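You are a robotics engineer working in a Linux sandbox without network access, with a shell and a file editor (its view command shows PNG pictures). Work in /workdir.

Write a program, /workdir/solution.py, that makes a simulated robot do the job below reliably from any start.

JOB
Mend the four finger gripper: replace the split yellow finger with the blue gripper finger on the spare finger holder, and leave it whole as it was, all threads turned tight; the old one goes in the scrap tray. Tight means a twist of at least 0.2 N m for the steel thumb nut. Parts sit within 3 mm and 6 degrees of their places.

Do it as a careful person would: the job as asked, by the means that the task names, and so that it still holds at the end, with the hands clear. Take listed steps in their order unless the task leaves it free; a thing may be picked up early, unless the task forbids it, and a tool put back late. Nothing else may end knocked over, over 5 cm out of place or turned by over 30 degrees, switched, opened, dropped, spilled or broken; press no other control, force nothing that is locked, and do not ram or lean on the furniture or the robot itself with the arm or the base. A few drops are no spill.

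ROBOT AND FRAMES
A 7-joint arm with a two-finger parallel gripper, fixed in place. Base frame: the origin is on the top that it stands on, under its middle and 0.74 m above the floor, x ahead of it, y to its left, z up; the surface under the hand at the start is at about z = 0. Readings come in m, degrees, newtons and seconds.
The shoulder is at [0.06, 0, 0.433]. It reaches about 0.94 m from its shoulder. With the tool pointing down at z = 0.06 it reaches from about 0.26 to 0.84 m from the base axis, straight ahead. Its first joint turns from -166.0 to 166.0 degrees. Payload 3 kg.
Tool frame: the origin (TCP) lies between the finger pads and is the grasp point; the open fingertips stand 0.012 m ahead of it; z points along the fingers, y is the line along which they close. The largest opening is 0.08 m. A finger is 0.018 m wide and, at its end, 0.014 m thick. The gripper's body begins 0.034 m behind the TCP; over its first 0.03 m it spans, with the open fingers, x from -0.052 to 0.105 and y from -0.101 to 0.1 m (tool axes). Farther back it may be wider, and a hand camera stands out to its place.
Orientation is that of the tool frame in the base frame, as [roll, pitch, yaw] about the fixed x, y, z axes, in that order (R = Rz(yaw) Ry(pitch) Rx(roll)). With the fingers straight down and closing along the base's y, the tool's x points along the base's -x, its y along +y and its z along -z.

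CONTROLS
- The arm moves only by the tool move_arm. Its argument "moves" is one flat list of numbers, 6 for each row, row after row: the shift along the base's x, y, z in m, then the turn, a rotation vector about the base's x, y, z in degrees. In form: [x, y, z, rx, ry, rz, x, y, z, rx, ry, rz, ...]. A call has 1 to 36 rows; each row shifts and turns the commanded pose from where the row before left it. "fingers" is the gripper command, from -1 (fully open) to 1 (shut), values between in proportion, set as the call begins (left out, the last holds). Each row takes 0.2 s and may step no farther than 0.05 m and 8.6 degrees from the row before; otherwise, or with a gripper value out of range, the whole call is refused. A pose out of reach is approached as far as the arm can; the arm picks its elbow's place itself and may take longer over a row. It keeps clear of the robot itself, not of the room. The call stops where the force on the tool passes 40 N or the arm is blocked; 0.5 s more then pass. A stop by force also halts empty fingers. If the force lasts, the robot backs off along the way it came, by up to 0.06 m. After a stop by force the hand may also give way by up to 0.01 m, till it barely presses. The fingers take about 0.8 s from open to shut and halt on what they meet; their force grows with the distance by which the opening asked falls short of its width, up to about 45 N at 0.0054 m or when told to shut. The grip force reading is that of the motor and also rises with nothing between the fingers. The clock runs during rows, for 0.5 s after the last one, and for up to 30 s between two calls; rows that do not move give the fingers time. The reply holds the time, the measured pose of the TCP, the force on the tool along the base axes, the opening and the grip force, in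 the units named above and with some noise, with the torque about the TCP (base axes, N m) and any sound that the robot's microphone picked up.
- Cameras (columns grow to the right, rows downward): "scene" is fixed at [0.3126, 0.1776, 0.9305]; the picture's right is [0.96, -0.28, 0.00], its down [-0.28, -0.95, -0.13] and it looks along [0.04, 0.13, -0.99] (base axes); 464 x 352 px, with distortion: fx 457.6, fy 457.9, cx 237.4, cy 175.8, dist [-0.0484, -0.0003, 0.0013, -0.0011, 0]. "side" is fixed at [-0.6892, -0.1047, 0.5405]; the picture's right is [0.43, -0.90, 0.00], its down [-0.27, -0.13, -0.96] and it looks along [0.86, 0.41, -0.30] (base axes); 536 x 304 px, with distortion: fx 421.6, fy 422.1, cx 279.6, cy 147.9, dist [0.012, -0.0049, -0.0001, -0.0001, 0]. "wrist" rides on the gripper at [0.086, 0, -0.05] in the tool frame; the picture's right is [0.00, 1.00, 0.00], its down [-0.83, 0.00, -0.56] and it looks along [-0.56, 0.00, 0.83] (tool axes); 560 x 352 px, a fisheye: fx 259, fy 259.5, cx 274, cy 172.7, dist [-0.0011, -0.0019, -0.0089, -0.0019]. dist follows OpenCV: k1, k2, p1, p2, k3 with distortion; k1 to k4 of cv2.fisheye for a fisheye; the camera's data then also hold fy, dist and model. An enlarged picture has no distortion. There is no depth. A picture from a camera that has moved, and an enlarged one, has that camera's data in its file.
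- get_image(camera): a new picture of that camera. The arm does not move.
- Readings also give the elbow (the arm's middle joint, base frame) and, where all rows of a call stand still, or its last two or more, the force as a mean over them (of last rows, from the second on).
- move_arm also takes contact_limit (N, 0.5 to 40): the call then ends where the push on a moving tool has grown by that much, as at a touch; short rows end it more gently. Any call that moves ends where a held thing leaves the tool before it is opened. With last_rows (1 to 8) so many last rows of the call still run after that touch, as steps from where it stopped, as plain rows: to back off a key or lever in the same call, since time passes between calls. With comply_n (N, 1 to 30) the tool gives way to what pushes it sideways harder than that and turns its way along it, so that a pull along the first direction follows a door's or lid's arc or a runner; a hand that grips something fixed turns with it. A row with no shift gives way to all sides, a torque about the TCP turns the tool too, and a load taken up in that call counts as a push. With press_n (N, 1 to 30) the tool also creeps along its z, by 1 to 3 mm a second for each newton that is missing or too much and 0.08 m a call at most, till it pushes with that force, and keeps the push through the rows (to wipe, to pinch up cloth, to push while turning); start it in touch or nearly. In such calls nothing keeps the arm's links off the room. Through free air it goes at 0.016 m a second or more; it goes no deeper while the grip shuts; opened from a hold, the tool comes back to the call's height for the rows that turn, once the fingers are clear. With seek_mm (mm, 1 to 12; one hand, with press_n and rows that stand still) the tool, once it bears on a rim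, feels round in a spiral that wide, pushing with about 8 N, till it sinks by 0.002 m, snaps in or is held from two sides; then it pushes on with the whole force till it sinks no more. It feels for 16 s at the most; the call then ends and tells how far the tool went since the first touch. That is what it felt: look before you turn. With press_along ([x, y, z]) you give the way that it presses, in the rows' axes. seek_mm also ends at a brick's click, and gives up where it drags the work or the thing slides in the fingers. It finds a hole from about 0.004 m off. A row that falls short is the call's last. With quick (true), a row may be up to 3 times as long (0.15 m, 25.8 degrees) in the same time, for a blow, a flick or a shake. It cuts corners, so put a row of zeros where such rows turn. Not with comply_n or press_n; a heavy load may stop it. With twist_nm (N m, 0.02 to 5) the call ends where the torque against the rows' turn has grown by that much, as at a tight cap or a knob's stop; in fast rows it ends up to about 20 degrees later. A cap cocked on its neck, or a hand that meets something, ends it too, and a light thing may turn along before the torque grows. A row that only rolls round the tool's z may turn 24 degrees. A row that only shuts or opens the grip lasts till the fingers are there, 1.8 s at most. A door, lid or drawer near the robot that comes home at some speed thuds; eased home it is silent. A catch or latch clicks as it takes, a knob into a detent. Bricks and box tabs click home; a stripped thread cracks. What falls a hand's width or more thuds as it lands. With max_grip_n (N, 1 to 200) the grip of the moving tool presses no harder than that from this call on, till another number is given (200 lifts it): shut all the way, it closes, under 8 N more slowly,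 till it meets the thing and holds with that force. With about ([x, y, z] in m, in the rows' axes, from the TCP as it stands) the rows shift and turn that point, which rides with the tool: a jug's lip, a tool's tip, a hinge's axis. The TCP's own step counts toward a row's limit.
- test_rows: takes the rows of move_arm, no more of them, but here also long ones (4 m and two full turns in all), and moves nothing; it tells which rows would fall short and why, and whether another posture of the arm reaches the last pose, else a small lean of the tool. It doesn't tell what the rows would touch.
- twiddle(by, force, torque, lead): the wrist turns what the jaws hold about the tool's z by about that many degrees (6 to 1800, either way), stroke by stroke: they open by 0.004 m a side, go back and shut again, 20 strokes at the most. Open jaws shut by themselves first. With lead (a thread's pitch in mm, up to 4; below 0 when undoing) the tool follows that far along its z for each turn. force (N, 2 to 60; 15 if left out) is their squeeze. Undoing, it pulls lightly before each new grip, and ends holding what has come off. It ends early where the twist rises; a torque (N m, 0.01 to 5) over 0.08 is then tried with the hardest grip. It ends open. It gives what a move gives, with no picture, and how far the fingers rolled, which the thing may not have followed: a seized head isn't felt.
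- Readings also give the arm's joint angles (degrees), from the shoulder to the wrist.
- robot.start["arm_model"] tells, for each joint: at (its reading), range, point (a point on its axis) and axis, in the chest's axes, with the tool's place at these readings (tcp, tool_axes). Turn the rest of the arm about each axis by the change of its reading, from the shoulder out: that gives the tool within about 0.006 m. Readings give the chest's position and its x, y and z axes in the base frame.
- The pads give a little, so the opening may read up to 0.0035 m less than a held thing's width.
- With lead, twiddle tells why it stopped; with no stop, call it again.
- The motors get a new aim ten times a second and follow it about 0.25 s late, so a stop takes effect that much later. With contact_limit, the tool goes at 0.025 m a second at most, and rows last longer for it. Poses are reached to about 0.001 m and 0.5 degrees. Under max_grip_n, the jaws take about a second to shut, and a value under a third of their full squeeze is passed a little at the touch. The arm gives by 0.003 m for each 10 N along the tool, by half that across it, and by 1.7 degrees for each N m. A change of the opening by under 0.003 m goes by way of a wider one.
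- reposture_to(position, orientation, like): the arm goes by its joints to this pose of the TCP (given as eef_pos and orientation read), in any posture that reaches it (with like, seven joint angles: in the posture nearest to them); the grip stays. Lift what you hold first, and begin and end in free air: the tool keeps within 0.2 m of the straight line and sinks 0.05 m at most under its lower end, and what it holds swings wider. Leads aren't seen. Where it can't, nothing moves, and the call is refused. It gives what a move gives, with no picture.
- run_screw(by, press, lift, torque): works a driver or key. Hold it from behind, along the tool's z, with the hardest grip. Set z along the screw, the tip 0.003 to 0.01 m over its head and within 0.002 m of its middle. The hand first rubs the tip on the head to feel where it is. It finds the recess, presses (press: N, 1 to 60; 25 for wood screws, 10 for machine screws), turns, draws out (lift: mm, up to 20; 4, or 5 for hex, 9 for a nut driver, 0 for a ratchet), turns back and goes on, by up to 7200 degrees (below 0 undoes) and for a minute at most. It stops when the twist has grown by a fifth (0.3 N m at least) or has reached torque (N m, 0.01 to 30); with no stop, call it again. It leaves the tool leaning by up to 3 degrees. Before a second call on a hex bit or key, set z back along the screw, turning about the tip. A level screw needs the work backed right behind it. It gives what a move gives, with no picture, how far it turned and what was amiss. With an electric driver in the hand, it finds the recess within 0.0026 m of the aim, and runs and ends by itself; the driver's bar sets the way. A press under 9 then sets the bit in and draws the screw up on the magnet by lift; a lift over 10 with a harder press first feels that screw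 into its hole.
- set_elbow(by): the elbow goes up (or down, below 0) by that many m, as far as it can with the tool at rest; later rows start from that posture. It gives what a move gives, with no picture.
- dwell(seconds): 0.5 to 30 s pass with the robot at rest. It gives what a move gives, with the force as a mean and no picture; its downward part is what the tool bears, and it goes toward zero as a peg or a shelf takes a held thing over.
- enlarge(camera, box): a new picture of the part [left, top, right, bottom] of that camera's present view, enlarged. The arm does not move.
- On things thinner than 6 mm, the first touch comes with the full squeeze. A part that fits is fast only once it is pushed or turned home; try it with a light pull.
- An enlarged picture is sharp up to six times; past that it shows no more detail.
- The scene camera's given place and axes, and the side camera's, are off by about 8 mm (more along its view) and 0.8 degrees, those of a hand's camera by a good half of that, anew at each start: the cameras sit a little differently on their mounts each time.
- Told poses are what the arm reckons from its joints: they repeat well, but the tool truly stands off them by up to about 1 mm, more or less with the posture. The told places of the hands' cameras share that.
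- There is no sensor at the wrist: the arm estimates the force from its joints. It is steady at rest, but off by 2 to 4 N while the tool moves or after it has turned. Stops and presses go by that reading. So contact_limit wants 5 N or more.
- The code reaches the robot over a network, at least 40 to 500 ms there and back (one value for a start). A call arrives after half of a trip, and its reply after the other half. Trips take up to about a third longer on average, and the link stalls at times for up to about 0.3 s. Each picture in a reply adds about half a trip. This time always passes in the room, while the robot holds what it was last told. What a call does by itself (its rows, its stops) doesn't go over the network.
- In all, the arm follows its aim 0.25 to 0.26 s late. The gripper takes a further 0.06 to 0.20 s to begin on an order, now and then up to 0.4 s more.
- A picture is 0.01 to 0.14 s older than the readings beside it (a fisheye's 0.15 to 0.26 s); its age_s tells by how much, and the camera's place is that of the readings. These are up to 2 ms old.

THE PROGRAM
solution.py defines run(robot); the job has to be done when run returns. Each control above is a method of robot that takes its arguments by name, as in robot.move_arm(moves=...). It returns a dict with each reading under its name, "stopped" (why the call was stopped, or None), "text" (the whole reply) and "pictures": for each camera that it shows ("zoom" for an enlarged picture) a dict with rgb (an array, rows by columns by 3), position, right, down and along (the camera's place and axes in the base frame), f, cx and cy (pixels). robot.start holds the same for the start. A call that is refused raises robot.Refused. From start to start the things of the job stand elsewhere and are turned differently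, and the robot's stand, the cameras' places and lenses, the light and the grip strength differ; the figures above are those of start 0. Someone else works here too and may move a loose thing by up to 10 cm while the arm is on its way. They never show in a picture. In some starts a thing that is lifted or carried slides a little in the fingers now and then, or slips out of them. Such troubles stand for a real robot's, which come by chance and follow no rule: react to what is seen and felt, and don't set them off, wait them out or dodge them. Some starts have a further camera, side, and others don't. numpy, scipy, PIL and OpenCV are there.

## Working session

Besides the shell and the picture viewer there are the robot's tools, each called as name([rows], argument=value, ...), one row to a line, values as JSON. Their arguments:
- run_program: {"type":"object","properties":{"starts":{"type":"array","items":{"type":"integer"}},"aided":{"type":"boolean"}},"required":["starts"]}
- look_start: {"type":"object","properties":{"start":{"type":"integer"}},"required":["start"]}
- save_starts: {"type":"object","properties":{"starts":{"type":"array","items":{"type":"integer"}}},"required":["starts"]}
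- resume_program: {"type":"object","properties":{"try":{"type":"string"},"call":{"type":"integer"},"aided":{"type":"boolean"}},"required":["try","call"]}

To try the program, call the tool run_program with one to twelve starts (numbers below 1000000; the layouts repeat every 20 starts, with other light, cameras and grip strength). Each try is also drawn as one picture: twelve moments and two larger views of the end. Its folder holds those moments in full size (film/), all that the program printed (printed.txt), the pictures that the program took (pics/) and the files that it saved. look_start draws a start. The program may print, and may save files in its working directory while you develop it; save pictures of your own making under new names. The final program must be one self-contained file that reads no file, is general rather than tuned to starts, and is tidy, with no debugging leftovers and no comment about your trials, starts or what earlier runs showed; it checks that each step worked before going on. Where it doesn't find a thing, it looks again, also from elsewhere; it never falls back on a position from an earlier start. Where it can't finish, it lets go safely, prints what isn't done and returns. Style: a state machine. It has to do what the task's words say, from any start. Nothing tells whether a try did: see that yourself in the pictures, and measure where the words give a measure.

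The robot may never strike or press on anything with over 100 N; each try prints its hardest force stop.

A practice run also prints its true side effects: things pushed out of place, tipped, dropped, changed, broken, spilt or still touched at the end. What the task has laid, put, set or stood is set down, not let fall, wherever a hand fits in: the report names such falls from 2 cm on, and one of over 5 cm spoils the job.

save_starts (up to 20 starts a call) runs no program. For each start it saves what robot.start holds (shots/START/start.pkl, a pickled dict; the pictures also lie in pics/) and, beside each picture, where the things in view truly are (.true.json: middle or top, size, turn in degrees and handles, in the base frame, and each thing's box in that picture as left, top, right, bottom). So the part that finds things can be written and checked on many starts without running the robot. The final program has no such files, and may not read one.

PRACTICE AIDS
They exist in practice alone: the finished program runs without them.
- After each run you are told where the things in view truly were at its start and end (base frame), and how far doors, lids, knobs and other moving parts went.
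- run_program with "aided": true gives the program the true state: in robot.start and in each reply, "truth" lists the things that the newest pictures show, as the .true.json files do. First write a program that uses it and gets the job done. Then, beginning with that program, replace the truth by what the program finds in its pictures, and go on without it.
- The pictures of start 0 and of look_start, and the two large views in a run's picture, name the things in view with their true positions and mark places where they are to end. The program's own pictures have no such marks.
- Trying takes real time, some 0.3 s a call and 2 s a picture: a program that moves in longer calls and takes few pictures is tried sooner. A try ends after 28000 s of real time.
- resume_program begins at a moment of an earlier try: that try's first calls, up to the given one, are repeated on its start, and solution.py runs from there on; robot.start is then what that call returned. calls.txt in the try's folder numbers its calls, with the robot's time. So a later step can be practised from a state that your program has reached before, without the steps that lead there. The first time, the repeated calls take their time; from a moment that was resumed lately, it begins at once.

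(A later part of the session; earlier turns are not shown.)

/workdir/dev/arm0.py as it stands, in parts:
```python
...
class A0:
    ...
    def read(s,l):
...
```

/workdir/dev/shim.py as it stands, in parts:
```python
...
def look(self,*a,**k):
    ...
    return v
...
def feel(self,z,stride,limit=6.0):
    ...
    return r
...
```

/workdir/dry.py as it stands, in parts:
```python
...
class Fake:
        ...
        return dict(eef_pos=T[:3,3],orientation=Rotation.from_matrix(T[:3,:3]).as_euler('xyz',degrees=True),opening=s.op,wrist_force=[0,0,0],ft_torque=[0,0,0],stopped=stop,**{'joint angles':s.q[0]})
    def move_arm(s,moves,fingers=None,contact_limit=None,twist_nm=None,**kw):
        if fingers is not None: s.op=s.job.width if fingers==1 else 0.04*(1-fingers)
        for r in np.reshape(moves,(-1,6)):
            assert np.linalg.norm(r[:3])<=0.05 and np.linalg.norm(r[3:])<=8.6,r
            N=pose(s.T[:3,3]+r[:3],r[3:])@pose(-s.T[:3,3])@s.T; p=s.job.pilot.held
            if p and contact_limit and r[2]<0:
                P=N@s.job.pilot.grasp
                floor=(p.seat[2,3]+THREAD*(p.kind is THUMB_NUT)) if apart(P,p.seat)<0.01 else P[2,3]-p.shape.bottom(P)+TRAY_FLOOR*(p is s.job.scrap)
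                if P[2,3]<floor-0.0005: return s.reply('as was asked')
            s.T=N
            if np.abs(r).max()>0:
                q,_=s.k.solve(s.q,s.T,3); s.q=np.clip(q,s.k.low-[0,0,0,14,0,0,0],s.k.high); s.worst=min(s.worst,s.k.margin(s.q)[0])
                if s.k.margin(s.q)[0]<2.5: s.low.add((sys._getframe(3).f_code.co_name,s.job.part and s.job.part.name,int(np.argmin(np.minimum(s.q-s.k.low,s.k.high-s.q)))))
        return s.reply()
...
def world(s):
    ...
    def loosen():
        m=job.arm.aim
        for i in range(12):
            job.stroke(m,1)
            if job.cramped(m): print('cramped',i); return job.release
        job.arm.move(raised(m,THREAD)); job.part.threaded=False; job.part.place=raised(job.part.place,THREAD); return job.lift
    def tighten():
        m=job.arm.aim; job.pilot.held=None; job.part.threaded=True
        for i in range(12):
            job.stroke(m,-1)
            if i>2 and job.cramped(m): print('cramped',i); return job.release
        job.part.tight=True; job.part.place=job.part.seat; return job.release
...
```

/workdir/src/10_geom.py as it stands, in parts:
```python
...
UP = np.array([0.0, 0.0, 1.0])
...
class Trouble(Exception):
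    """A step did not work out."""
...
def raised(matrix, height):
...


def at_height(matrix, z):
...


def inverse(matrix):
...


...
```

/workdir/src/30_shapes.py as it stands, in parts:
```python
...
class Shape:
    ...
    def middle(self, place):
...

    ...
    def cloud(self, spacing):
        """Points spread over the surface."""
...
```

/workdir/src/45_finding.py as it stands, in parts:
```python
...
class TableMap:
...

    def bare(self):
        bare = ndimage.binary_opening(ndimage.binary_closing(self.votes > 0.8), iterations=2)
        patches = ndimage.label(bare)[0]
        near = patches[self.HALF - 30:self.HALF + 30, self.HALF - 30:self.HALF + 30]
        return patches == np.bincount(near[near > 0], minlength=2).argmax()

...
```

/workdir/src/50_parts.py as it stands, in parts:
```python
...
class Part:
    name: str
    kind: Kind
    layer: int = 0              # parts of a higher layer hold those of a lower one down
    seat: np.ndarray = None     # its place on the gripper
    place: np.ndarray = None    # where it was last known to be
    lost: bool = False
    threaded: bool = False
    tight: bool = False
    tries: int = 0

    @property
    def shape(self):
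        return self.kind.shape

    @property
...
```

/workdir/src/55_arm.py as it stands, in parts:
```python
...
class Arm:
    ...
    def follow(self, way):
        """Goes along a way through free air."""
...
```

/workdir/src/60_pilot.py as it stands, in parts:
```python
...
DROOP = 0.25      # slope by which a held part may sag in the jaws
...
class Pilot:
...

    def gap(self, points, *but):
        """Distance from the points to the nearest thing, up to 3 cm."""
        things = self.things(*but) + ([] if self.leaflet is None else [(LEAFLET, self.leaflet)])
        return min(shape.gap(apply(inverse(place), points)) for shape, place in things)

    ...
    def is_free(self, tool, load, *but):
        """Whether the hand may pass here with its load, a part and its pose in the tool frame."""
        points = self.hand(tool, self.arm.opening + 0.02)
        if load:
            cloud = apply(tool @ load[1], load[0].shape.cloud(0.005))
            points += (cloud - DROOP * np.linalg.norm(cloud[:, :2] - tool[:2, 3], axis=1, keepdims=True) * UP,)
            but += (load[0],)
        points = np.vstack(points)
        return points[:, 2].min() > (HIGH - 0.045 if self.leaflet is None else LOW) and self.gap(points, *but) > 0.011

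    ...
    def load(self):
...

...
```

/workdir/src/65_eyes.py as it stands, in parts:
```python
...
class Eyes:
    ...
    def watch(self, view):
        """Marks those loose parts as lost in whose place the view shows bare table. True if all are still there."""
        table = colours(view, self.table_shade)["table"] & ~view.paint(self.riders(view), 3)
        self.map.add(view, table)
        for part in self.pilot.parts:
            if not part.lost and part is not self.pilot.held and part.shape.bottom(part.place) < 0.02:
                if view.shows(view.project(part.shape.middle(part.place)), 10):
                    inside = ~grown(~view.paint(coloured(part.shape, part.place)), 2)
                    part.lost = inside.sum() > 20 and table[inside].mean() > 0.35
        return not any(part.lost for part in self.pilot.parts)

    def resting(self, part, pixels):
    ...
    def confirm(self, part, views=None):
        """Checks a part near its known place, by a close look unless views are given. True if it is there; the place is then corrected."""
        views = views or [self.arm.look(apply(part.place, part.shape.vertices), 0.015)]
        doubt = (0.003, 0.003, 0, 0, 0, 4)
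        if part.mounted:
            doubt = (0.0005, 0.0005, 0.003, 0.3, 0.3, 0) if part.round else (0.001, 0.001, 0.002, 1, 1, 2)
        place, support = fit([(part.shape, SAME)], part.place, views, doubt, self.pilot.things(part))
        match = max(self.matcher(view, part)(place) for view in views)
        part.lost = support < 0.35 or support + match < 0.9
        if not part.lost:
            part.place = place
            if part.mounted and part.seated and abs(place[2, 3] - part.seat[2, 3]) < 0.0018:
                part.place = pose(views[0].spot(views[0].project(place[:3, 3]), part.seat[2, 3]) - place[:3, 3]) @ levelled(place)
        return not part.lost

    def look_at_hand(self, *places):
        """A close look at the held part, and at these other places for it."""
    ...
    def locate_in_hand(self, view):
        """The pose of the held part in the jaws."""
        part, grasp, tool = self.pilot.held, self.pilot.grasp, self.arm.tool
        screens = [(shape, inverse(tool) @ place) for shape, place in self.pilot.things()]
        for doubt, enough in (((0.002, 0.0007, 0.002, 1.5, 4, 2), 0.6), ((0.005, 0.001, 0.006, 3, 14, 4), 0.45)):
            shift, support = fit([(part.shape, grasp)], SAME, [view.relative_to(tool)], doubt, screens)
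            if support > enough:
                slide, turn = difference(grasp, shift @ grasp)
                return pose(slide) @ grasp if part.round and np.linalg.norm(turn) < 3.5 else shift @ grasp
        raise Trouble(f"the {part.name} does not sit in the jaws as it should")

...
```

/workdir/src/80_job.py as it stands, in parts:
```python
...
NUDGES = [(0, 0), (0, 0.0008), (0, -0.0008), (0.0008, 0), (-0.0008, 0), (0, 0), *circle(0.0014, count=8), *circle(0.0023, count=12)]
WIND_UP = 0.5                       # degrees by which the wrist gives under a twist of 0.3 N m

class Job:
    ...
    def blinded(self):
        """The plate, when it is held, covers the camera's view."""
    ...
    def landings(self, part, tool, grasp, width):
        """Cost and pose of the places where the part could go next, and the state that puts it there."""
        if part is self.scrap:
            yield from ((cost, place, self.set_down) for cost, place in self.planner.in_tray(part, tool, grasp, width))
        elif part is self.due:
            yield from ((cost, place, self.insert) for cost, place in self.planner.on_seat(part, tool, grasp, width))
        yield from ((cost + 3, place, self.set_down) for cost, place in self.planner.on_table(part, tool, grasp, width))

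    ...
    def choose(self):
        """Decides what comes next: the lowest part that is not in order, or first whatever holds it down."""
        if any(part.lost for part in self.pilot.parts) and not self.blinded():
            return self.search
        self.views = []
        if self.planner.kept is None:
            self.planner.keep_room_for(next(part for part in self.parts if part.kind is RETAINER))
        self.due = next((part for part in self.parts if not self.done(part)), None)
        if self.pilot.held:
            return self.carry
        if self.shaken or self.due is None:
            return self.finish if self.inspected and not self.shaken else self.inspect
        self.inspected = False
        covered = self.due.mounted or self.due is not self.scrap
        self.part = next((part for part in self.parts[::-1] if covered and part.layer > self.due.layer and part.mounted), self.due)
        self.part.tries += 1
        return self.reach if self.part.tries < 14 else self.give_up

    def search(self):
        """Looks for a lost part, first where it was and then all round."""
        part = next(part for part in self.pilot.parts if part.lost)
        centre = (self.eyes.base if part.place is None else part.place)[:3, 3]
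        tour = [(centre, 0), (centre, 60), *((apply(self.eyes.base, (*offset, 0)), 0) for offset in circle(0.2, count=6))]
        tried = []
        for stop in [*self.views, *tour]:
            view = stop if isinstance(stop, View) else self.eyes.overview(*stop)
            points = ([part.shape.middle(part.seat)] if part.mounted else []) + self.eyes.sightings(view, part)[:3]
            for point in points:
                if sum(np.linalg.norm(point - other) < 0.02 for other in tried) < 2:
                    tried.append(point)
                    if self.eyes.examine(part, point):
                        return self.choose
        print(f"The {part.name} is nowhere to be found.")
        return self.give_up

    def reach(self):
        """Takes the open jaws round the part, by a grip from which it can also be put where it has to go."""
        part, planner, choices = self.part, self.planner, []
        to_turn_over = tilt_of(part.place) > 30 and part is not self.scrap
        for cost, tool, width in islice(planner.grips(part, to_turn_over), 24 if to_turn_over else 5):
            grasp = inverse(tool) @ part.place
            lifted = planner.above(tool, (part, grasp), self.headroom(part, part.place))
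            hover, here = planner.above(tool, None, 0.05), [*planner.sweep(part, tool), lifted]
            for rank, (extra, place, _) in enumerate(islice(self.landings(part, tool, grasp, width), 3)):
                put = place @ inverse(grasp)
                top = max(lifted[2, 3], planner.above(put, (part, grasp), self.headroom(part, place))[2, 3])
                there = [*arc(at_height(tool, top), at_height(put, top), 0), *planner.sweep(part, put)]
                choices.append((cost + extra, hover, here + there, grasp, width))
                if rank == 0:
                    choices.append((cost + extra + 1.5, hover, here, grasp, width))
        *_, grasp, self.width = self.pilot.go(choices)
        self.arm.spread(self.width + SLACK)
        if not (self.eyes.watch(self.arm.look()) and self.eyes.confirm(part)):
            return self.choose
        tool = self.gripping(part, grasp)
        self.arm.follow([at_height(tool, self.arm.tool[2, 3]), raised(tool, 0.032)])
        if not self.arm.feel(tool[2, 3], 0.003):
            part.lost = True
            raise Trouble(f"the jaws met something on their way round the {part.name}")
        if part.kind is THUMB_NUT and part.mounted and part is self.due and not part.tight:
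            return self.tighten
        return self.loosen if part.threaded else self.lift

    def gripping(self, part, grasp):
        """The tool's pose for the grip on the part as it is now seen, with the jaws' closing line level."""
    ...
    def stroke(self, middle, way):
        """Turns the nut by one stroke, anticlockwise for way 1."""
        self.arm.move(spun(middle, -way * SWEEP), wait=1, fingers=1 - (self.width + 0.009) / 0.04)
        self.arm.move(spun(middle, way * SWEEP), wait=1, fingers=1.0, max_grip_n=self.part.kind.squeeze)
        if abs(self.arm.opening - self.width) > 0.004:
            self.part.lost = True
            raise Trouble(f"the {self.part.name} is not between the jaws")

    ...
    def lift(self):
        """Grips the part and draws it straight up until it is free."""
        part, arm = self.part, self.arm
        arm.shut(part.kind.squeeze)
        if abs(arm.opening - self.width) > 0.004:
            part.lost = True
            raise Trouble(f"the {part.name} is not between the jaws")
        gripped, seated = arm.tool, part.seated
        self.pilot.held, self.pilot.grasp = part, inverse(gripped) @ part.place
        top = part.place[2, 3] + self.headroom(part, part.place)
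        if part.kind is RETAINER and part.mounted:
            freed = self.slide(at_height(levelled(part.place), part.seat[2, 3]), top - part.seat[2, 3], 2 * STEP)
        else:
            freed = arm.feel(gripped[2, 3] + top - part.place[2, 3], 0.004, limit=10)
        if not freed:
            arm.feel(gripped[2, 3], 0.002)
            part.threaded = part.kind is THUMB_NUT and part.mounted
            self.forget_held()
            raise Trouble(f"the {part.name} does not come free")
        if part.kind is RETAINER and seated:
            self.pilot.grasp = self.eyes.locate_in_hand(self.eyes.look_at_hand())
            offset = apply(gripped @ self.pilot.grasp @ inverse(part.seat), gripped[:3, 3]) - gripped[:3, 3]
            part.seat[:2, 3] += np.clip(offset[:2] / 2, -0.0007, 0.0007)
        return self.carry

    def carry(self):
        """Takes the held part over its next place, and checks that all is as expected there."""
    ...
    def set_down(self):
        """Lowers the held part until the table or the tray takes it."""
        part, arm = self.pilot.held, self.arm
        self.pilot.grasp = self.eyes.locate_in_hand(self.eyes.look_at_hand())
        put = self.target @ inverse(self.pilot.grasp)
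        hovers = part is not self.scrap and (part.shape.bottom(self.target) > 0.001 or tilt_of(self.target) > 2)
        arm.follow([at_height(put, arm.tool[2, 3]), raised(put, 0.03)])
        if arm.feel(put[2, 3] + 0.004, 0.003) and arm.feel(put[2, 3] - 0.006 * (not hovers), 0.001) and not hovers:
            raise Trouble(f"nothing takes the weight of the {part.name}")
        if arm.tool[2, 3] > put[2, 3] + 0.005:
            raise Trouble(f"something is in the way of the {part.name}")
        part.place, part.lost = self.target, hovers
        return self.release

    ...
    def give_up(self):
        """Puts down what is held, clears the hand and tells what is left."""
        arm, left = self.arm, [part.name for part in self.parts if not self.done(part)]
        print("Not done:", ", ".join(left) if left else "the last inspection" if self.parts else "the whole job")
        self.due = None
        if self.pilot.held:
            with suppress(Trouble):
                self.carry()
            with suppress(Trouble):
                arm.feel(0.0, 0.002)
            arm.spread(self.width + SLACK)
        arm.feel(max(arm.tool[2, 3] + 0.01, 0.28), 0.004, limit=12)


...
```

View /workdir/v/a.png

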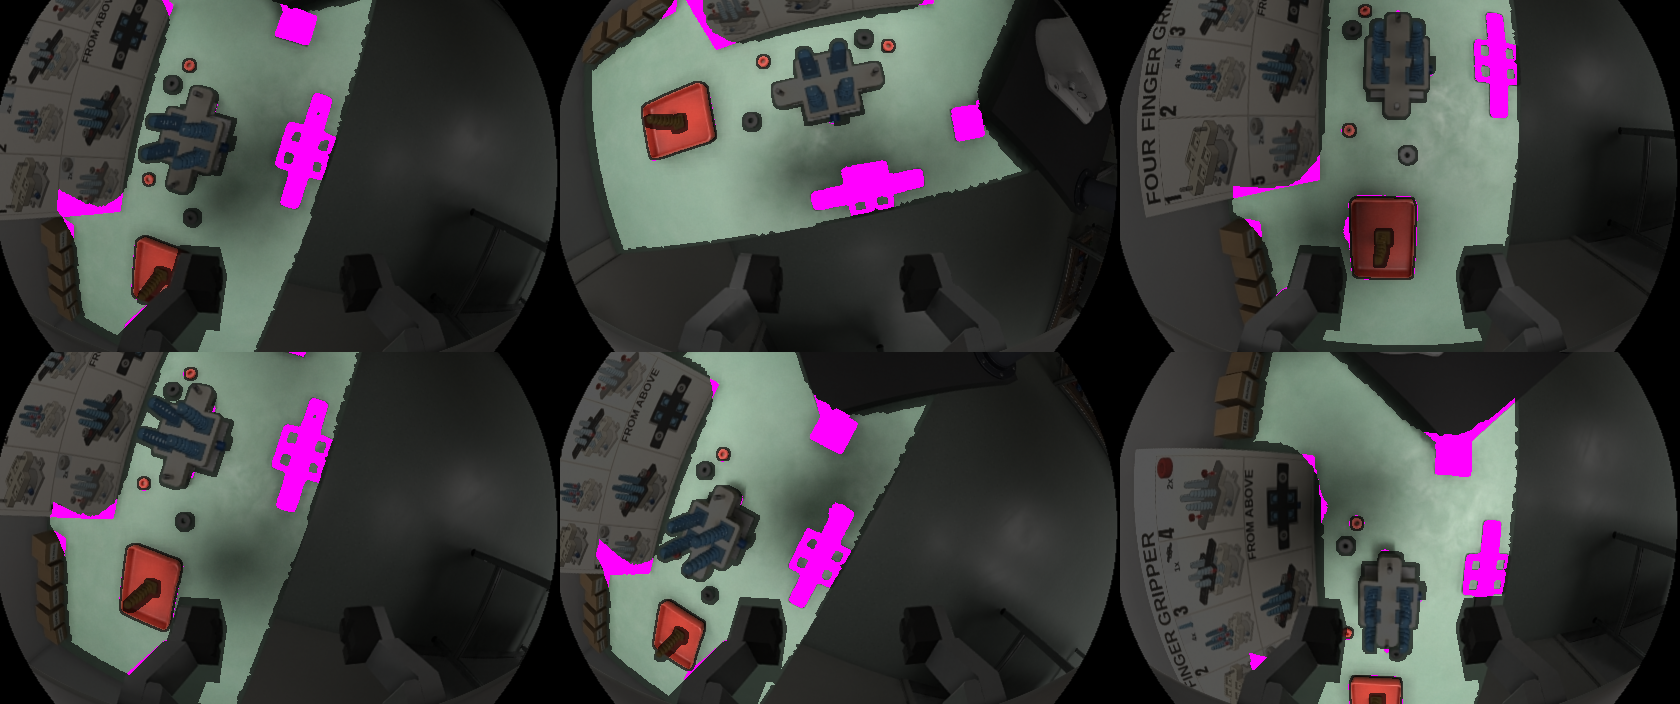

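```bash
cd /workdir && python3 - <<'E'
def sub(f,*pairs):
    s=open(f).read()
    for a,b in pairs:
        assert s.count(a)==1,(f,a,s.count(a)); s=s.replace(a,b)
    open(f,'w').write(s)
open('dev/sub.py','w').write('''def sub(f,*pairs):
    s=open(f).read()
    for a,b in pairs:
        assert s.count(a)==1,(f,a,s.count(a)); s=s.replace(a,b)
    open(f,'w').write(s)
def cut(f,a,b):
    s=open(f).read(); i=s.index(a); return s[i:s.index(b,i)]
''')
sub('src/50_parts.py',("    lost: bool = False\n","    lost: bool = False          # it is not there any more, or, if held, it sits in the jaws in an unknown way\n"))
sub('src/60_pilot.py',
("    def gap(self, points, *but):",'''    def missing(self):
        return [part for part in self.parts if part.lost and part is not self.held]

    def gap(self, points, *but):'''),
('''            points += (cloud - DROOP * np.linalg.norm(cloud[:, :2] - tool[:2, 3], axis=1, keepdims=True) * UP,)
''','''            slope = 0.8 if load[0].lost else DROOP
            points += (cloud - slope * np.linalg.norm(cloud[:, :2] - tool[:2, 3], axis=1, keepdims=True) * UP,)
'''))
sub('src/65_eyes.py',
("        return not any(part.lost for part in self.pilot.parts)\n","        return not self.pilot.missing()\n"),
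('''        raise Trouble(f"the {part.name} does not sit in the jaws as it should")''','''        part.lost = True
        raise Trouble(f"the {part.name} does not sit in the jaws as it should")'''))
sub('src/80_job.py',
("        elif part is self.due:\n","        elif part is self.due and not part.lost:\n"),
("        if any(part.lost for part in self.pilot.parts) and not self.blinded():","        if self.pilot.missing() and not self.blinded():"),
('''        part = next(part for part in self.pilot.parts if part.lost)
''','''        part = self.pilot.missing()[0]
        part.tries += 1
'''),
("        for stop in [*self.views, *tour]:\n","        for stop in [*self.views, *tour] if part.tries < TRIES else ():\n"),
("        return self.reach if self.part.tries < 14 else self.give_up","        return self.reach if self.part.tries < TRIES else self.give_up"),
("WIND_UP = 0.5 ","TRIES = 20                          # searches for and grips on one part\nWIND_UP = 0.5 "),
('''        if not (self.eyes.watch(self.arm.look()) and self.eyes.confirm(part)):
            return self.choose
        tool = self.gripping(part, grasp)
        self.arm.follow([at_height(tool, self.arm.tool[2, 3]), raised(tool, 0.032)])
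''','''        if not self.eyes.watch(self.arm.look()):
            return self.choose
        for _ in range(1 if part.mounted else 2):       # a loose part may be moved until the last moment
            if not self.eyes.confirm(part):
                return self.choose
            tool = self.gripping(part, grasp)
            self.arm.follow([at_height(tool, self.arm.tool[2, 3]), raised(tool, 0.032)])
'''),
('''        self.pilot.grasp = self.eyes.locate_in_hand(self.eyes.look_at_hand())
        put = self.target @ inverse(self.pilot.grasp)
        hovers''','''        if not part.lost:
            self.pilot.grasp = self.eyes.locate_in_hand(self.eyes.look_at_hand())
        put = self.target @ inverse(self.pilot.grasp)
        hovers'''),
('''        arm.follow([at_height(put, arm.tool[2, 3]), raised(put, 0.03)])
        if arm.feel(put[2, 3] + 0.004''','''        arm.follow([at_height(put, arm.tool[2, 3]), raised(put, 0.1 if part.lost else 0.03)])
        if arm.feel(put[2, 3] + 0.004'''),
('''        if arm.tool[2, 3] > put[2, 3] + 0.005:
            raise Trouble(f"something is in the way of the {part.name}")
        part.place, part.lost = self.target, hovers
''','''        if arm.tool[2, 3] > put[2, 3] + (0.02 if part.lost else 0.005):
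            self.eyes.map.block(part.shape.middle(self.target))
            raise Trouble(f"something is in the way of the {part.name}")
        part.place, part.lost = self.target, hovers or part.lost
'''),
('''            with suppress(Trouble):
                self.carry()''','''            with suppress(Trouble, arm.robot.Refused):
                self.carry()'''))
sub('src/45_finding.py',("    def bare(self):",'''    def block(self, point):
        self.votes[np.linalg.norm(self.points[..., :2] - point[:2], axis=2) < 0.025] = -3

    def bare(self):'''))
s=open('dry.py').read()
s=s.replace("m=job.arm.aim\n        for i in range(12)","m=job.arm.aim\n        for i in range(3)").replace("job.part.threaded=True\n        for i in range(12)","job.part.threaded=True\n        for i in range(3)")
open('dry.py','w').write(s)
E
python3 build.py snap=runs/039_start8/s0402_choose "code=HALT=lambda job,name: job.setbacks>5 or (job.part and job.part.tries>8)"; (nohup bash dryall.sh > dall.txt 2>&1 &)
```

```text
runs/039_start8/s0402_choose.snap 402 choose
```

resume_program(try="039_start8", call=402)

```text
start 8: the program ran to its end; ended at 3172 s after 1169 calls; force stops 0; side effects: none; picture: runs/040_start8/film.png
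truly, at the start (base frame, m): blue gripper finger middle [0.368, 0.354, 0.115], turned 135.0 degrees; blue gripper finger middle [0.523, 0.401, 0.049], turned 12.0 degrees; blue gripper finger middle [0.403, 0.318, 0.115], turned -45.0 degrees; blue gripper finger middle [0.375, 0.29, 0.115], turned -45.0 degrees; retainer plate middle [0.371, 0.322, 0.076], turned -135.0 degrees; red spacer middle [0.419, 0.37, 0.085], turned -135.0 degrees; red spacer middle [0.323, 0.274, 0.085], turned -135.0 degrees; steel thumb nut middle [0.419, 0.37, 0.097], turned -135.0 degrees; steel thumb nut middle [0.323, 0.274, 0.097], turned -135.0 degrees; split yellow finger middle [0.339, 0.325, 0.115], turned 135.0 degrees; mend scrap top [0.59, 0.513, 0.004], turned -135.0 degrees; spare finger holder middle [0.131, 0.223, 0.007], turned -135.0 degrees
truly, at the end (base frame, m): blue gripper finger middle [0.368, 0.353, 0.115], turned 135.0 degrees; blue gripper finger middle [0.34, 0.325, 0.115], turned 135.0 degrees; blue gripper finger middle [0.403, 0.318, 0.115], turned -45.0 degrees; blue gripper finger middle [0.375, 0.29, 0.115], turned -45.0 degrees; retainer plate middle [0.371, 0.321, 0.076], turned -135.0 degrees; red spacer middle [0.419, 0.369, 0.085], turned -78.0 degrees; red spacer middle [0.324, 0.273, 0.085], turned -138.0 degrees; steel thumb nut middle [0.419, 0.37, 0.097], turned -136.0 degrees; steel thumb nut middle [0.323, 0.274, 0.097], turned 178.0 degrees; split yellow finger middle [0.591, 0.513, 0.053], turned 136.0 degrees; mend scrap top [0.591, 0.513, 0.004], turned -135.0 degrees; scrap tray middle [0.591, 0.513, 0.015], turned -135.0 degrees; gripper leaflet middle [0.52, 0.141, 0.133], turned -134.0 degrees; spare finger holder middle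 [0.131, 0.223, 0.007], turned -135.0 degrees; stock carton middle [0.795, 0.322, 0.035], turned -138.0 degrees; stock carton middle [0.839, 0.366, 0.025], turned -133.0 degrees
.9 114.9] for 112.6 slide
   touch 640 at [322.3 272.9 114.9] for 108.9 insert
[640 t1102 cpu18] tighten near thumb nut 
tighten: the near thumb nut does not get tight
[778 t1436 cpu20] recover near thumb nut 
[780 t1443 cpu20] search  
   recognise near thumb nut [787, 790] [322.9 273.9  97.3] 1.71 [322.9 273.8  97.9] yaw 45.9 tilt 1.8
[790 t1467 cpu21] reach near thumb nut 
   reposture [ -91.   37.  119.  160.   -5.   35. -139.] True
   reposture [  24.  -25.   17.  167.  -61.   -5. -131.] True
   reposture [  13.    6.   20.  162.  -61.   -1. -131.] True
   fit confirm [799] q 0.91 [ 0.3 -0.3  0.1] [-0.1  0.   0. ]
[801 t1486 cpu23] tighten near thumb nut 
[857 t1607 cpu23] release near thumb nut 
   fit confirm [862] q 0.93 [-0.3 -0.6  0.1] [ 0. -0. -0.]
[862 t1612 cpu24] reach far thumb nut 
   fit confirm [868] q 0.87 [1.4 0.1 0. ] [-0.   0.   0.1]
   fit confirm [871] q 0.89 [ 0.3 -0.1  0. ] [-0.   0.   0.5]
[873 t1631 cpu25] lift far thumb nut 
[876 t1635 cpu25] carry far thumb nut 
[877 t1639 cpu25] insert far thumb nut -> [419.6 369.6  97.3] yaw 97.9 tilt 0.0
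   fit locate_in_hand [879] q 0.91 [ 0.5  0.6 -0.5] [-0.1  0.1 -0.1]
   fit seat_offset [879] q 0.75 [ 0.7 -0.3  0.2] [ 0.   0.  -0.2]
   touch 887 at [419.8 370.2 114.8] for 111.8 insert
[887 t1650 cpu25] tighten far thumb nut 
tighten: the far thumb nut does not get tight
[1025 t1980 cpu27] recover far thumb nut 
[1027 t1986 cpu27] search  
   recognise far thumb nut [1033, 1036] [419.6 369.6  97.3] 1.76 [419.  369.9  98.4] yaw 46.6 tilt 0.9
[1036 t2002 cpu29] reach far thumb nut 
   fit confirm [1041] q 0.94 [ 0.5  0.4 -0.3] [-0.1  0.1  0. ]
[1043 t2016 cpu30] tighten far thumb nut 
tighten: the far thumb nut does not get tight
[1207 t2389 cpu32] recover far thumb nut 
[1209 t2396 cpu32] search  
   recognise far thumb nut [1215, 1218] [419.6 369.6  97.3] 1.69 [419.1 370.   98.1] yaw 44.4 tilt 1.7
[1218 t2411 cpu34] reach far thumb nut 
   fit confirm [1223] q 0.95 [0.4 0.3 0.1] [-0.1  0.1 -0. ]
[1225 t2424 cpu35] tighten far thumb nut 
tighten: the far thumb nut does not get tight
[1389 t2774 cpu36] recover far thumb nut 
[1391 t2780 cpu36] search  
   recognise far thumb nut [1397, 1400] [419.6 369.6  97.3] 1.73 [419.1 370.   98. ] yaw 44.3 tilt 1.4
[1400 t2796 cpu38] reach far thumb nut 
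   fit confirm [1405] q 0.95 [ 0.3  0.3 -0.1] [-0.1  0.  -0. ]
[1407 t2809 cpu39] tighten far thumb nut 
tighten: the far thumb nut does not get tight
[1571 t3172 cpu41] recover far thumb nut 
halted
```

```bash
cd /workdir; cat dall.txt; sed -n 1,75p runs/040_start8/printed.txt | cut -c1-150; grep -c sound runs/040_start8/printed.txt; awk '$1>=725 && $1<=752' runs/040_start8/moves.txt | sed 's/ move_arm//; s/ j .*//; s/max_grip_n/g/'
```

```text
1 picks 12 reps 18 margin 5 cpu 33 [] 
2 picks 12 reps 12 margin 7 cpu 30 [] 
3 picks 12 reps 21 margin 4 cpu 34 [] 
4 picks 12 reps 15 margin 7 cpu 28 [] 
5 picks 12 reps 33 margin 6 cpu 36 [] 
6 picks 12 reps 6 margin 8 cpu 26 [] 
7 picks 12 reps 15 margin 6 cpu 32 [] 
8 picks 12 reps 3 margin 7 cpu 27 [] 
9 picks 12 reps 3 margin 6 cpu 29 [] 
10 picks 12 reps 21 margin 6 cpu 35 [] 
11 picks 12 reps 24 margin 0 cpu 35 [] {('change_posture', 'spare blue finger', 0)}
12 picks 12 reps 24 margin 4 cpu 35 [] 
13 picks 13 reps 30 margin 3 cpu 38 [] 
14 picks 12 reps 9 margin 3 cpu 32 [] 
15 picks 12 reps 6 margin 0 cpu 27 [] {('tighten', 'near thumb nut', 6), ('release', 'near thumb nut', 6)}
16 picks 12 reps 6 margin 0 cpu 25 [] {('tighten', 'near thumb nut', 4)}
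17 picks 12 reps 6 margin 0 cpu 28 [] {('tighten', 'near thumb nut', 6), ('release', 'near thumb nut', 6)}
18 picks 12 reps 15 margin 5 cpu 30 [] 
19 picks 12 reps 12 margin 3 cpu 36 [] 
0 picks 12 reps 24 margin 5 cpu 35 [] 
[402 t0 cpu1] search  
   recognise retainer plate [408, 411] [221.3 425.1   4. ] 1.83 [220.1 427.7   4.5] yaw 45.1 tilt 0.2
[411 t791 cpu3] reach retainer plate 
   fit confirm [416] q 0.87 [-0.3 -0.3  0. ] [-0. -0. -0.]
   fit confirm [419] q 0.87 [0.4 0.1 0. ] [0.  0.  0.1]
[421 t808 cpu5] lift retainer plate 
[424 t812 cpu5] carry retainer plate 
[425 t817 cpu5] insert retainer plate -> [370.9 322.2  75.8] yaw 44.7 tilt 0.0
   fit locate_in_hand [427] q 0.88 [-0.2  0.2  0.3] [-0.1 -0.3  0.2]
   touch 490 at [415.9 367.1  86.7] for 85.0 slide
   touch 493 at [416.  367.   86.6] for 80.7 insert
[493 t881 cpu7] release retainer plate 
   fit confirm [498] q 0.93 [-0.   0.2 -0.2] [ 0. -0. -0.]
[498 t886 cpu8] reach far spacer 
   fit confirm [503] q 1.00 [-0.  -0.4  0. ] [-0. -0. -0.]
   fit confirm [506] q 0.98 [-0.   0.3  0. ] [0. 0. 0.]
[508 t901 cpu8] lift far spacer 
[511 t905 cpu8] carry far spacer 
   sound 512 ['heard: thud']
carry: the part slipped out of the jaws
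[512 t908 cpu9] recover far spacer 
[514 t914 cpu9] search  
   recognise far spacer [520, 523] [492.1 337.5  10.1] 1.87 [492.5 339.1   5.8] yaw -0.1 tilt 0.3
[523 t930 cpu10] inspect  
   fit confirm [526, 529] q 0.86 [-0.   0.3 -0. ] [-0.3  0.1 -0. ]
   fit confirm [526, 529] q 0.85 [ 0.7  0.2 -0. ] [-0.5 -0.   0.3]
   fit confirm [526, 529] q 0.84 [ 0.2 -0.2  0. ] [-0.3 -0.3 -0.6]
   fit confirm [526, 529] q 0.98 [ 0.3  0.2 -0. ] [-0.3 -0.1 -0. ]
   fit confirm [526, 529] q 0.87 [ 0.4 -0.5  0.2] [-0.1 -0.   0.1]
[529 t941 cpu10] reach far spacer 
   fit confirm [535] q 0.98 [ 0.9 -0.3  0. ] [ 0.  0. -0.]
   fit confirm [538] q 1.00 [-0.  -0.1  0. ] [-0. -0. -0.]
[540 t960 cpu11] lift far spacer 
[543 t964 cpu11] carry far spacer 
[544 t970 cpu12] insert far spacer -> [419.6 369.6  84.8] yaw 89.5 tilt 0.0
   fit locate_in_hand [546] q 1.00 [-0.8  1.   0.6] [-0.4 -0.6 -0.2]
   fit seat_offset [546] q 0.98 [-0.2  0.4  0.1] [ 0.   0.  -0.2]
   touch 558 at [420.2 370.   96.3] for 90.3 insert
[558 t986 cpu12] release far spacer 
   fit confirm [563] q 0.95 [-0.2  0.4  1.4] [-0.  0. -0.]
[563 t992 cpu12] reach near spacer 
   fit confirm [569] q 0.97 [ 0.2 -0.1  0. ] [-0.  0.  0.]
   fit confirm [572] q 0.92 [-0.6  0.1  0. ] [-0.  0.  0.]
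[574 t1011 cpu14] lift near spacer 
[577 t1015 cpu14] carry near spacer 
[578 t1019 cpu14] insert near spacer -> [322.9 273.9  84.8] yaw 44.6 tilt 0.0
   fit locate_in_hand [580] q 0.79 [ 0.1  0.1 -0.4] [ 0.  -1.8 -0. ]
   fit seat_offset [580] q 0.95 [ 0.  -0.3  0.1] [0.  0.  0.1]
   touch 589 at [323.1 274.6 103.1] for 99.7 slide
   touch 592 at [323.  274.3 103.2] for 100.1 slide
   touch 595 at [323.7 274.  103.3] for 100.2 slide
   touch 598 at [323.7 274.3 103.2] for 100.3 slide
   touch 601 at [323.1 274.5 103.2] for 100.2 slide
   touch 605 at [323.2 274.2  94.9] for 89.0 insert
[605 t1051 cpu15] release near spacer 
   fit confirm [610] q 0.98 [ 0.4 -0.3  1.2] [ 0. -0.  0.]
[610 t1057 cpu15] reach near thumb nut 
   reposture [ 92. -27. -34. 166.  80.  -5. 113.] True
   reposture [-72. -34.  89. 140.  89.  90.  32.] True
   reposture [-67. -37. 101. 153.  86.  59.  31.] True
   fit confirm [619] q 0.77 [-0.1 -0.1  0. ] [-0.  -0.   0.1]
   fit confirm [622] q 0.94 [0.2 0.  0. ] [-0.  -0.   0.1]
[624 t1080 cpu17] lift near thumb nut 
[627 t1083 cpu17] carry near thumb nut 
[628 t1089 cpu17] insert near thumb nut -> [322.9 273.9  97.3] yaw 7.4 tilt 0.0
   fit locate_in_hand [630] q 0.84 [ 0.2 -0.4 -0.4] [-0.1 -0.5 -0. ]
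   fit seat_offset [630] q 0.95 [-0.2 -0.6  0. ] [0. 0. 0.]
   touch 639 at [322.3 272.9 114.9] for 112.6 slide
   touch 640 at [322.3 272.9 114.9] for 108.9 insert
[640 t1102 cpu18] tighten near thumb nut 
tighten: the near thumb nut does not get tight
[778 t1436 cpu20] recover near thumb nut 
[780 t1443 cpu20] search  
   recognise near thumb nut [787, 790] [322.9 273.9  97.3] 1.71 [322.9 273.8  97.9] yaw 45.9 tilt 1.8
[790 t1467 cpu21] reach near thumb nut 
1
725 1321.6 9 {'fingers': 0.135} [0.3223, 0.2729, 0.1069] [-179.7, -24.2, 78.4] F [-0.4, 0.1, 0.1] T [0.02, 0.04, 0.11] op 0.0342 0.0
726 1324.5 9 {'fingers': 1.0, 'g': 30.0} [0.3224, 0.2736, 0.1071] [179.9, -24.1, 10.4] F [-0.3, 1.0, 0.0] T [-0.17, 0.13, -0.02] op 0.0252 28.8
727 1326.0 1 {'fingers': 0.135} [0.3224, 0.2736, 0.1071] [-180.0, -24.1, 10.4] F [0.1, 0.0, 0.2] T [-0.14, 0.16, -0.06] op 0.0342 0.2
728 1328.4 9 {'fingers': 0.135} [0.3223, 0.2729, 0.1073] [179.9, -23.9, 78.7] F [0.5, -0.3, -0.1] T [0.15, -0.01, -0.04] op 0.0342 0.0
729 1331.3 9 {'fingers': 1.0, 'g': 30.0} [0.3222, 0.2734, 0.1071] [-179.8, -24.2, 10.6] F [0.1, 2.1, 0.5] T [0.06, 0.21, 0.04] op 0.0252 29.4
730 1332.3 1 {'fingers': 0.135} [0.3222, 0.2734, 0.107] [-179.7, -24.2, 10.1] F [0.2, 1.0, -0.2] T [0.0, -0.06, -0.11] op 0.0342 0.0
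731 1334.7 9 {'fingers': 0.135} [0.3228, 0.2731, 0.1073] [-179.8, -23.9, 78.6] F [0.5, 0.2, 0.3] T [-0.15, 0.09, 0.0] op 0.0342 0.0
732 1337.4 9 {'fingers': 1.0, 'g': 30.0} [0.3224, 0.2735, 0.1071] [-179.7, -24.1, 10.3] F [0.9, 2.8, -1.1] T [-0.05, 0.0, 0.02] op 0.0252 29.6
733 1338.4 1 {'fingers': 0.135} [0.3223, 0.2734, 0.1071] [-179.7, -24.1, 10.3] F [-0.4, 0.4, -0.7] T [0.0, -0.03, -0.08] op 0.0342 0.1
734 1340.8 9 {'fingers': 0.135} [0.3221, 0.2729, 0.107] [-179.9, -23.8, 78.4] F [-0.5, 0.2, 0.4] T [0.06, 0.14, 0.02] op 0.0342 0.1
735 1343.7 9 {'fingers': 1.0, 'g': 30.0} [0.3219, 0.2733, 0.1072] [-179.9, -24.1, 10.7] F [-3.2, 1.3, 0.4] T [-0.11, -0.06, 0.05] op 0.0252 28.4
736 1344.7 1 {'fingers': 0.135} [0.3219, 0.2733, 0.1071] [-179.9, -24.0, 10.2] F [-0.1, -0.1, -0.4] T [-0.1, 0.03, 0.0] op 0.0342 0.0
737 1347.0 9 {'fingers': 0.135} [0.3225, 0.2728, 0.1078] [-179.9, -24.1, 78.7] F [-0.1, -0.2, -0.4] T [0.05, 0.22, 0.02] op 0.0342 0.0
738 1349.9 9 {'fingers': 1.0, 'g': 30.0} [0.3221, 0.2736, 0.1075] [-179.9, -24.1, 10.6] F [-1.2, 1.6, 0.2] T [-0.05, -0.08, 0.25] op 0.0252 27.8
739 1351.3 1 {'fingers': 0.135} [0.3221, 0.2736, 0.1075] [-179.9, -24.0, 10.5] F [-0.1, 1.4, 0.6] T [0.06, 0.05, 0.05] op 0.0342 0.1
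740 1353.7 9 {'fingers': 0.135} [0.3227, 0.2737, 0.1075] [-180.0, -23.9, 78.8] F [0.2, 0.5, 0.7] T [-0.14, 0.04, -0.05] op 0.0342 0.1
741 1356.8 9 {'fingers': 1.0, 'g': 30.0} [0.3217, 0.2733, 0.1071] [-179.8, -24.0, 10.5] F [-3.1, 2.3, -0.9] T [-0.07, 0.17, 0.04] op 0.0252 28.3
742 1358.7 1 {'fingers': 0.135} [0.3217, 0.2733, 0.1071] [-179.8, -24.0, 10.4] F [1.1, 1.1, -0.5] T [-0.16, 0.16, -0.15] op 0.0342 0.1
743 1361.0 9 {'fingers': 0.135} [0.3224, 0.2729, 0.1068] [-179.7, -24.0, 78.4] F [-0.7, 0.1, 0.4] T [-0.05, -0.03, -0.15] op 0.0342 0.0
744 1363.8 9 {'fingers': 1.0, 'g': 30.0} [0.3221, 0.2734, 0.1071] [-179.7, -24.0, 10.5] F [0.2, 1.0, 0.7] T [-0.16, 0.11, -0.04] op 0.0252 29.9
745 1365.0 1 {'fingers': 0.135} [0.322, 0.2734, 0.1071] [-179.7, -24.0, 10.3] F [0.1, 0.2, -0.1] T [-0.06, 0.04, -0.01] op 0.0342 0.1
746 1367.4 9 {'fingers': 0.135} [0.3222, 0.2731, 0.1069] [-179.7, -24.0, 78.4] F [0.2, 0.7, 0.7] T [-0.23, 0.21, -0.03] op 0.0342 0.0
747 1370.1 9 {'fingers': 1.0, 'g': 30.0} [0.3219, 0.2734, 0.1069] [-180.0, -24.0, 10.6] F [-2.2, 3.0, -0.1] T [-0.23, -0.06, -0.07] op 0.0252 28.2
748 1371.1 1 {'fingers': 0.135} [0.3222, 0.2731, 0.1071] [-180.0, -24.0, 10.5] F [0.3, 1.1, -0.7] T [-0.07, 0.13, -0.1] op 0.0342 0.2
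749 1373.5 9 {'fingers': 0.135} [0.3226, 0.2735, 0.107] [179.9, -24.1, 78.5] F [0.0, 0.5, -0.1] T [-0.08, 0.08, -0.03] op 0.0342 0.2
750 1376.2 9 {'fingers': 1.0, 'g': 30.0} [0.322, 0.2735, 0.1072] [-180.0, -24.1, 10.9] F [0.3, 0.5, 0.0] T [-0.01, 0.08, 0.03] op 0.025 29.7
751 1377.2 1 {'fingers': 0.135} [0.3221, 0.2735, 0.1072] [-180.0, -24.1, 10.3] F [0.8, 0.6, 0.2] T [0.02, 0.18, 0.04] op 0.035 0.0
752 1379.5 9 {'fingers': 0.135} [0.3224, 0.2733, 0.1071] [179.9, -24.1, 78.8] F [0.1, 0.4, 0.6] T [-0.06, 0.14, -0.01] op 0.035 0.1
```

```bash
cd /workdir && cat > t51.py <<'E'
import re,sys,numpy as np
rows=[]
for l in open(sys.argv[1]+'/moves.txt'):
    m=re.match(r"(\d+) ([\d.]+) (\w+) (\d+) (\{.*?\}) (\[.*?\]) (\[.*?\]) F (\[.*?\]) T (\[.*?\]) op ([\d.]+) ([\d.]+)",l)
    if m: rows.append((int(m[1]),float(m[2]),int(m[4]),m[5],*[np.array(eval(m[i])) for i in (6,7,8,9)],float(m[10]),float(m[11])))
a,b=int(sys.argv[2]),int(sys.argv[3]); out=[]
for r,n in zip(rows,rows[1:]):
    if a<=r[0]<=b and r[2]==9 and 'max_grip' in r[3]:
        out.append('%d z%.1f y%.1f T%.2f g%.0f'%(r[0],r[4][2]*1000,r[5][2],r[7][2],r[9])+(' d%.1f'%(r[5][2]-n[5][2]) if n[2]==1 else ''))
for i in range(0,len(out),4): print(' | '.join(out[i:i+4]))
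E
python3 t51.py runs/040_start8 640 857; echo; python3 t51.py runs/040_start8 887 1100; echo loosen; python3 t51.py runs/039_start8 46 62;  python3 t51.py runs/039_start8 142 158
```

```text
643 z114.2 y10.3 T0.04 g26 | 645 z114.0 y10.5 T-0.20 g25 | 647 z113.9 y10.1 T0.09 g25 | 651 z113.5 y10.2 T-0.18 g27
653 z113.8 y10.3 T-0.15 g27 | 655 z113.5 y10.5 T-0.06 g26 | 657 z112.7 y10.4 T-0.02 g27 | 659 z112.8 y10.5 T-0.01 g27
661 z112.2 y10.2 T0.05 g26 | 663 z112.6 y10.3 T-0.05 g26 | 665 z112.2 y10.2 T-0.06 g27 | 667 z111.4 y10.5 T-0.25 g27
669 z111.1 y10.4 T-0.01 g28 | 671 z111.2 y10.4 T-0.11 g25 | 673 z110.8 y10.3 T-0.17 g26 | 675 z110.7 y10.2 T-0.09 g27
677 z110.2 y10.5 T-0.24 g26 | 679 z110.0 y10.3 T-0.13 g25 | 681 z110.0 y10.5 T-0.14 g27 | 683 z109.6 y10.5 T-0.13 g28
685 z109.6 y10.2 T-0.26 g28 | 687 z109.5 y10.5 T-0.28 g26 | 689 z109.2 y10.4 T-0.22 g27 | 691 z109.0 y10.2 T-0.08 g27
693 z109.1 y10.4 T-0.23 g28 | 695 z108.2 y10.5 T-0.11 g25 | 697 z108.5 y10.4 T-0.24 g27 | 699 z107.7 y10.5 T-0.23 g27 d0.0
702 z107.7 y10.3 T-0.07 g27 d-0.1 | 705 z107.4 y10.3 T0.08 g26 d-0.1 | 708 z107.0 y10.5 T0.09 g26 d0.0 | 711 z107.2 y10.6 T0.04 g26 d0.0
714 z107.5 y10.3 T0.03 g28 d0.0 | 717 z107.3 y10.3 T0.13 g26 d0.0 | 720 z107.1 y10.4 T0.17 g27 d0.1 | 723 z107.2 y10.6 T0.03 g28 d0.0
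726 z107.1 y10.4 T-0.02 g29 d0.0 | 729 z107.1 y10.6 T0.04 g29 d0.5 | 732 z107.1 y10.3 T0.02 g30 d0.0 | 735 z107.2 y10.7 T0.05 g28 d0.5
738 z107.5 y10.6 T0.25 g28 d0.1 | 741 z107.1 y10.5 T0.04 g28 d0.1 | 744 z107.1 y10.5 T-0.04 g30 d0.2 | 747 z106.9 y10.6 T-0.07 g28 d0.1
750 z107.2 y10.9 T0.03 g30 d0.6 | 753 z107.1 y10.7 T0.26 g28 d0.5 | 756 z107.6 y10.6 T0.22 g28 d0.1 | 759 z107.4 y10.5 T0.24 g29 d0.1
762 z107.2 y10.9 T0.11 g28 d0.6 | 765 z107.2 y10.6 T0.03 g29 d0.0 | 768 z107.4 y10.6 T0.20 g29 d0.0 | 771 z107.3 y10.6 T0.14 g26 d0.0
774 z107.2 y10.7 T0.14 g28 d0.0 | 777 z107.6 y10.8 T-0.01 g29 d0.5 | 803 z106.8 y10.8 T0.04 g27 d0.0 | 806 z106.5 y10.9 T0.18 g27 d0.1
809 z106.4 y11.0 T0.15 g28 | 814 z106.4 y10.9 T0.18 g28 d0.0 | 817 z106.6 y11.0 T0.23 g28 d0.0 | 820 z106.5 y10.9 T0.17 g28 d0.0
823 z106.8 y11.0 T0.14 g27 d0.0 | 826 z106.8 y10.8 T0.15 g27 d0.2 | 829 z106.5 y10.8 T0.23 g27 d0.0 | 832 z106.5 y11.0 T0.22 g26 d0.1
835 z106.6 y11.0 T0.23 g27 d0.6 | 838 z106.8 y10.9 T0.24 g25 d0.1 | 841 z106.5 y11.0 T0.14 g26 d0.4 | 844 z106.5 y11.0 T0.39 g26 d0.3
847 z106.8 y11.0 T0.28 g26 d0.6 | 850 z106.7 y10.8 T0.23 g27 d0.1 | 853 z106.7 y10.9 T0.16 g27 d0.6 | 856 z106.5 y10.9 T0.06 g26 d0.5

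890 z114.0 y-169.4 T-0.01 g27 | 892 z113.9 y-169.1 T-0.04 g28 | 894 z113.7 y-169.2 T-0.10 g28 | 898 z113.2 y-169.4 T-0.02 g24
900 z113.3 y-169.2 T-0.11 g26 | 902 z113.4 y-169.2 T0.10 g27 | 904 z112.7 y-169.1 T-0.21 g28 | 906 z112.8 y-169.1 T-0.10 g26
908 z112.0 y-169.4 T0.08 g27 | 910 z111.8 y-169.4 T-0.01 g27 | 912 z111.7 y-169.1 T-0.01 g27 | 914 z111.3 y-169.3 T-0.05 g26
916 z111.3 y-169.1 T-0.08 g27 | 918 z111.2 y-169.0 T0.07 g26 | 920 z111.1 y-169.1 T-0.15 g26 | 922 z110.4 y-169.5 T0.10 g26
924 z110.1 y-169.0 T-0.19 g27 | 926 z110.4 y-169.2 T0.08 g28 | 928 z110.2 y-169.5 T0.03 g27 | 930 z110.1 y-169.3 T0.01 g26
932 z109.4 y-169.4 T-0.09 g27 | 934 z109.3 y-169.2 T-0.03 g27 | 936 z108.7 y-169.2 T0.06 g28 | 938 z108.3 y-169.5 T0.09 g26
940 z108.2 y-169.3 T-0.11 g27 | 942 z108.1 y-169.3 T0.04 g27 | 944 z107.9 y-169.3 T0.02 g27 | 946 z107.7 y-169.4 T-0.05 g25 d0.0
949 z107.3 y-169.3 T0.02 g26 d0.1 | 952 z107.2 y-169.4 T-0.08 g27 d0.0 | 955 z107.2 y-168.9 T0.02 g28 d0.5 | 958 z106.9 y-168.7 T0.05 g27 d0.6
961 z106.9 y-169.5 T0.03 g27 d0.1 | 964 z107.1 y-169.4 T-0.08 g25 d-0.2 | 967 z107.7 y-169.4 T0.05 g26 d0.0 | 970 z107.1 y-169.4 T0.08 g26 d0.0
973 z107.0 y-169.4 T-0.14 g24 d0.0 | 976 z106.9 y-169.3 T0.00 g25 d0.0 | 979 z106.9 y-169.4 T0.00 g26 d0.1 | 982 z107.1 y-169.3 T-0.07 g26 d0.0
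985 z106.9 y-169.3 T-0.06 g25 d0.0 | 988 z106.9 y-169.2 T-0.04 g26 d0.1 | 991 z106.9 y-169.3 T0.05 g26 d0.0 | 994 z106.9 y-169.3 T0.01 g28 d0.1
997 z106.7 y-169.1 T0.04 g26 d0.2 | 1000 z107.0 y-169.5 T-0.14 g27 d0.0 | 1003 z106.7 y-169.3 T0.07 g27 d0.0 | 1006 z106.7 y-169.1 T0.09 g27 d0.0
1009 z106.8 y-169.4 T0.04 g26 d0.0 | 1012 z106.7 y-169.2 T0.08 g26 d0.0 | 1015 z106.7 y-169.1 T0.03 g27 d0.1 | 1018 z106.8 y-169.3 T0.09 g26 d0.0
1021 z106.8 y-169.3 T0.01 g27 d0.0 | 1024 z106.9 y-169.2 T0.00 g27 d0.2 | 1045 z106.9 y-169.7 T0.17 g27 d0.1 | 1048 z107.3 y-169.7 T0.04 g28 d-0.1
1051 z106.9 y-169.4 T0.00 g27 | 1056 z107.2 y-169.7 T-0.10 g27 d-0.4 | 1059 z107.1 y-169.6 T0.14 g27 d0.1 | 1062 z107.4 y-169.3 T0.14 g27 d0.1
1065 z107.0 y-169.3 T0.12 g27 d0.0 | 1068 z107.0 y-169.7 T0.07 g27 d0.0 | 1071 z106.9 y-169.7 T0.02 g27 d-0.1 | 1074 z107.3 y-169.2 T-0.01 g28 d0.1
1077 z106.7 y-169.3 T-0.13 g27 d0.1 | 1080 z107.2 y-169.6 T0.07 g28 d0.0 | 1083 z107.3 y-169.4 T0.16 g29 d0.0 | 1086 z107.2 y-169.2 T0.20 g28 d0.1
1089 z107.1 y-169.5 T0.02 g28 d0.0 | 1092 z107.1 y-169.3 T0.27 g28 d0.1 | 1095 z107.2 y-169.2 T0.20 g29 d0.0 | 1098 z107.3 y-169.5 T0.18 g28 d0.1
loosen
48 z107.3 y-101.4 T0.02 g28 | 50 z108.0 y-101.4 T-0.11 g27 | 52 z107.9 y-101.4 T-0.08 g26 | 54 z107.8 y-101.1 T0.00 g27
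56 z109.2 y-101.4 T-0.09 g27 | 58 z108.4 y-101.7 T0.11 g27 | 60 z108.9 y-101.3 T0.11 g28 | 62 z109.9 y-101.1 T-0.03 g27
144 z107.8 y78.6 T0.02 g27 | 146 z108.7 y78.6 T-0.16 g28 | 148 z108.5 y79.0 T-0.04 g26 | 150 z109.1 y78.7 T-0.07 g27
152 z109.3 y78.7 T0.11 g26 | 154 z109.3 y78.5 T-0.03 g27 | 156 z109.4 y78.9 T0.08 g27 | 158 z109.9 y78.8 T0.11 g27
```

```bash
cd /workdir && grep -l twist_nm runs/*/solution.py | tr '\n' ' '; grep -c twist_nm runs/*/calls.txt | grep -v ':0'; ls dev; for f in dev/x*.py dev/e*.py; do grep -l -i "twist" $f; done 2>/dev/null
```

```text
runs/017_start18/solution.py runs/029_start2/solution.py runs/030_start2/solution.py runs/031_start2/solution.py arm0.py
e1.py
e10.py
e11.py
e12.py
e13.py
e14.py
e2.py
e3.py
e4.py
e5.py
e6.py
e7.py
e8.py
e9.py
kin.py
lib.py
m18.npy
ov.py
shim.py
sub.py
x1.py
x2.py
x3.py
x4.py
x5.py
x6.py
dev/x3.py
dev/e13.py
```

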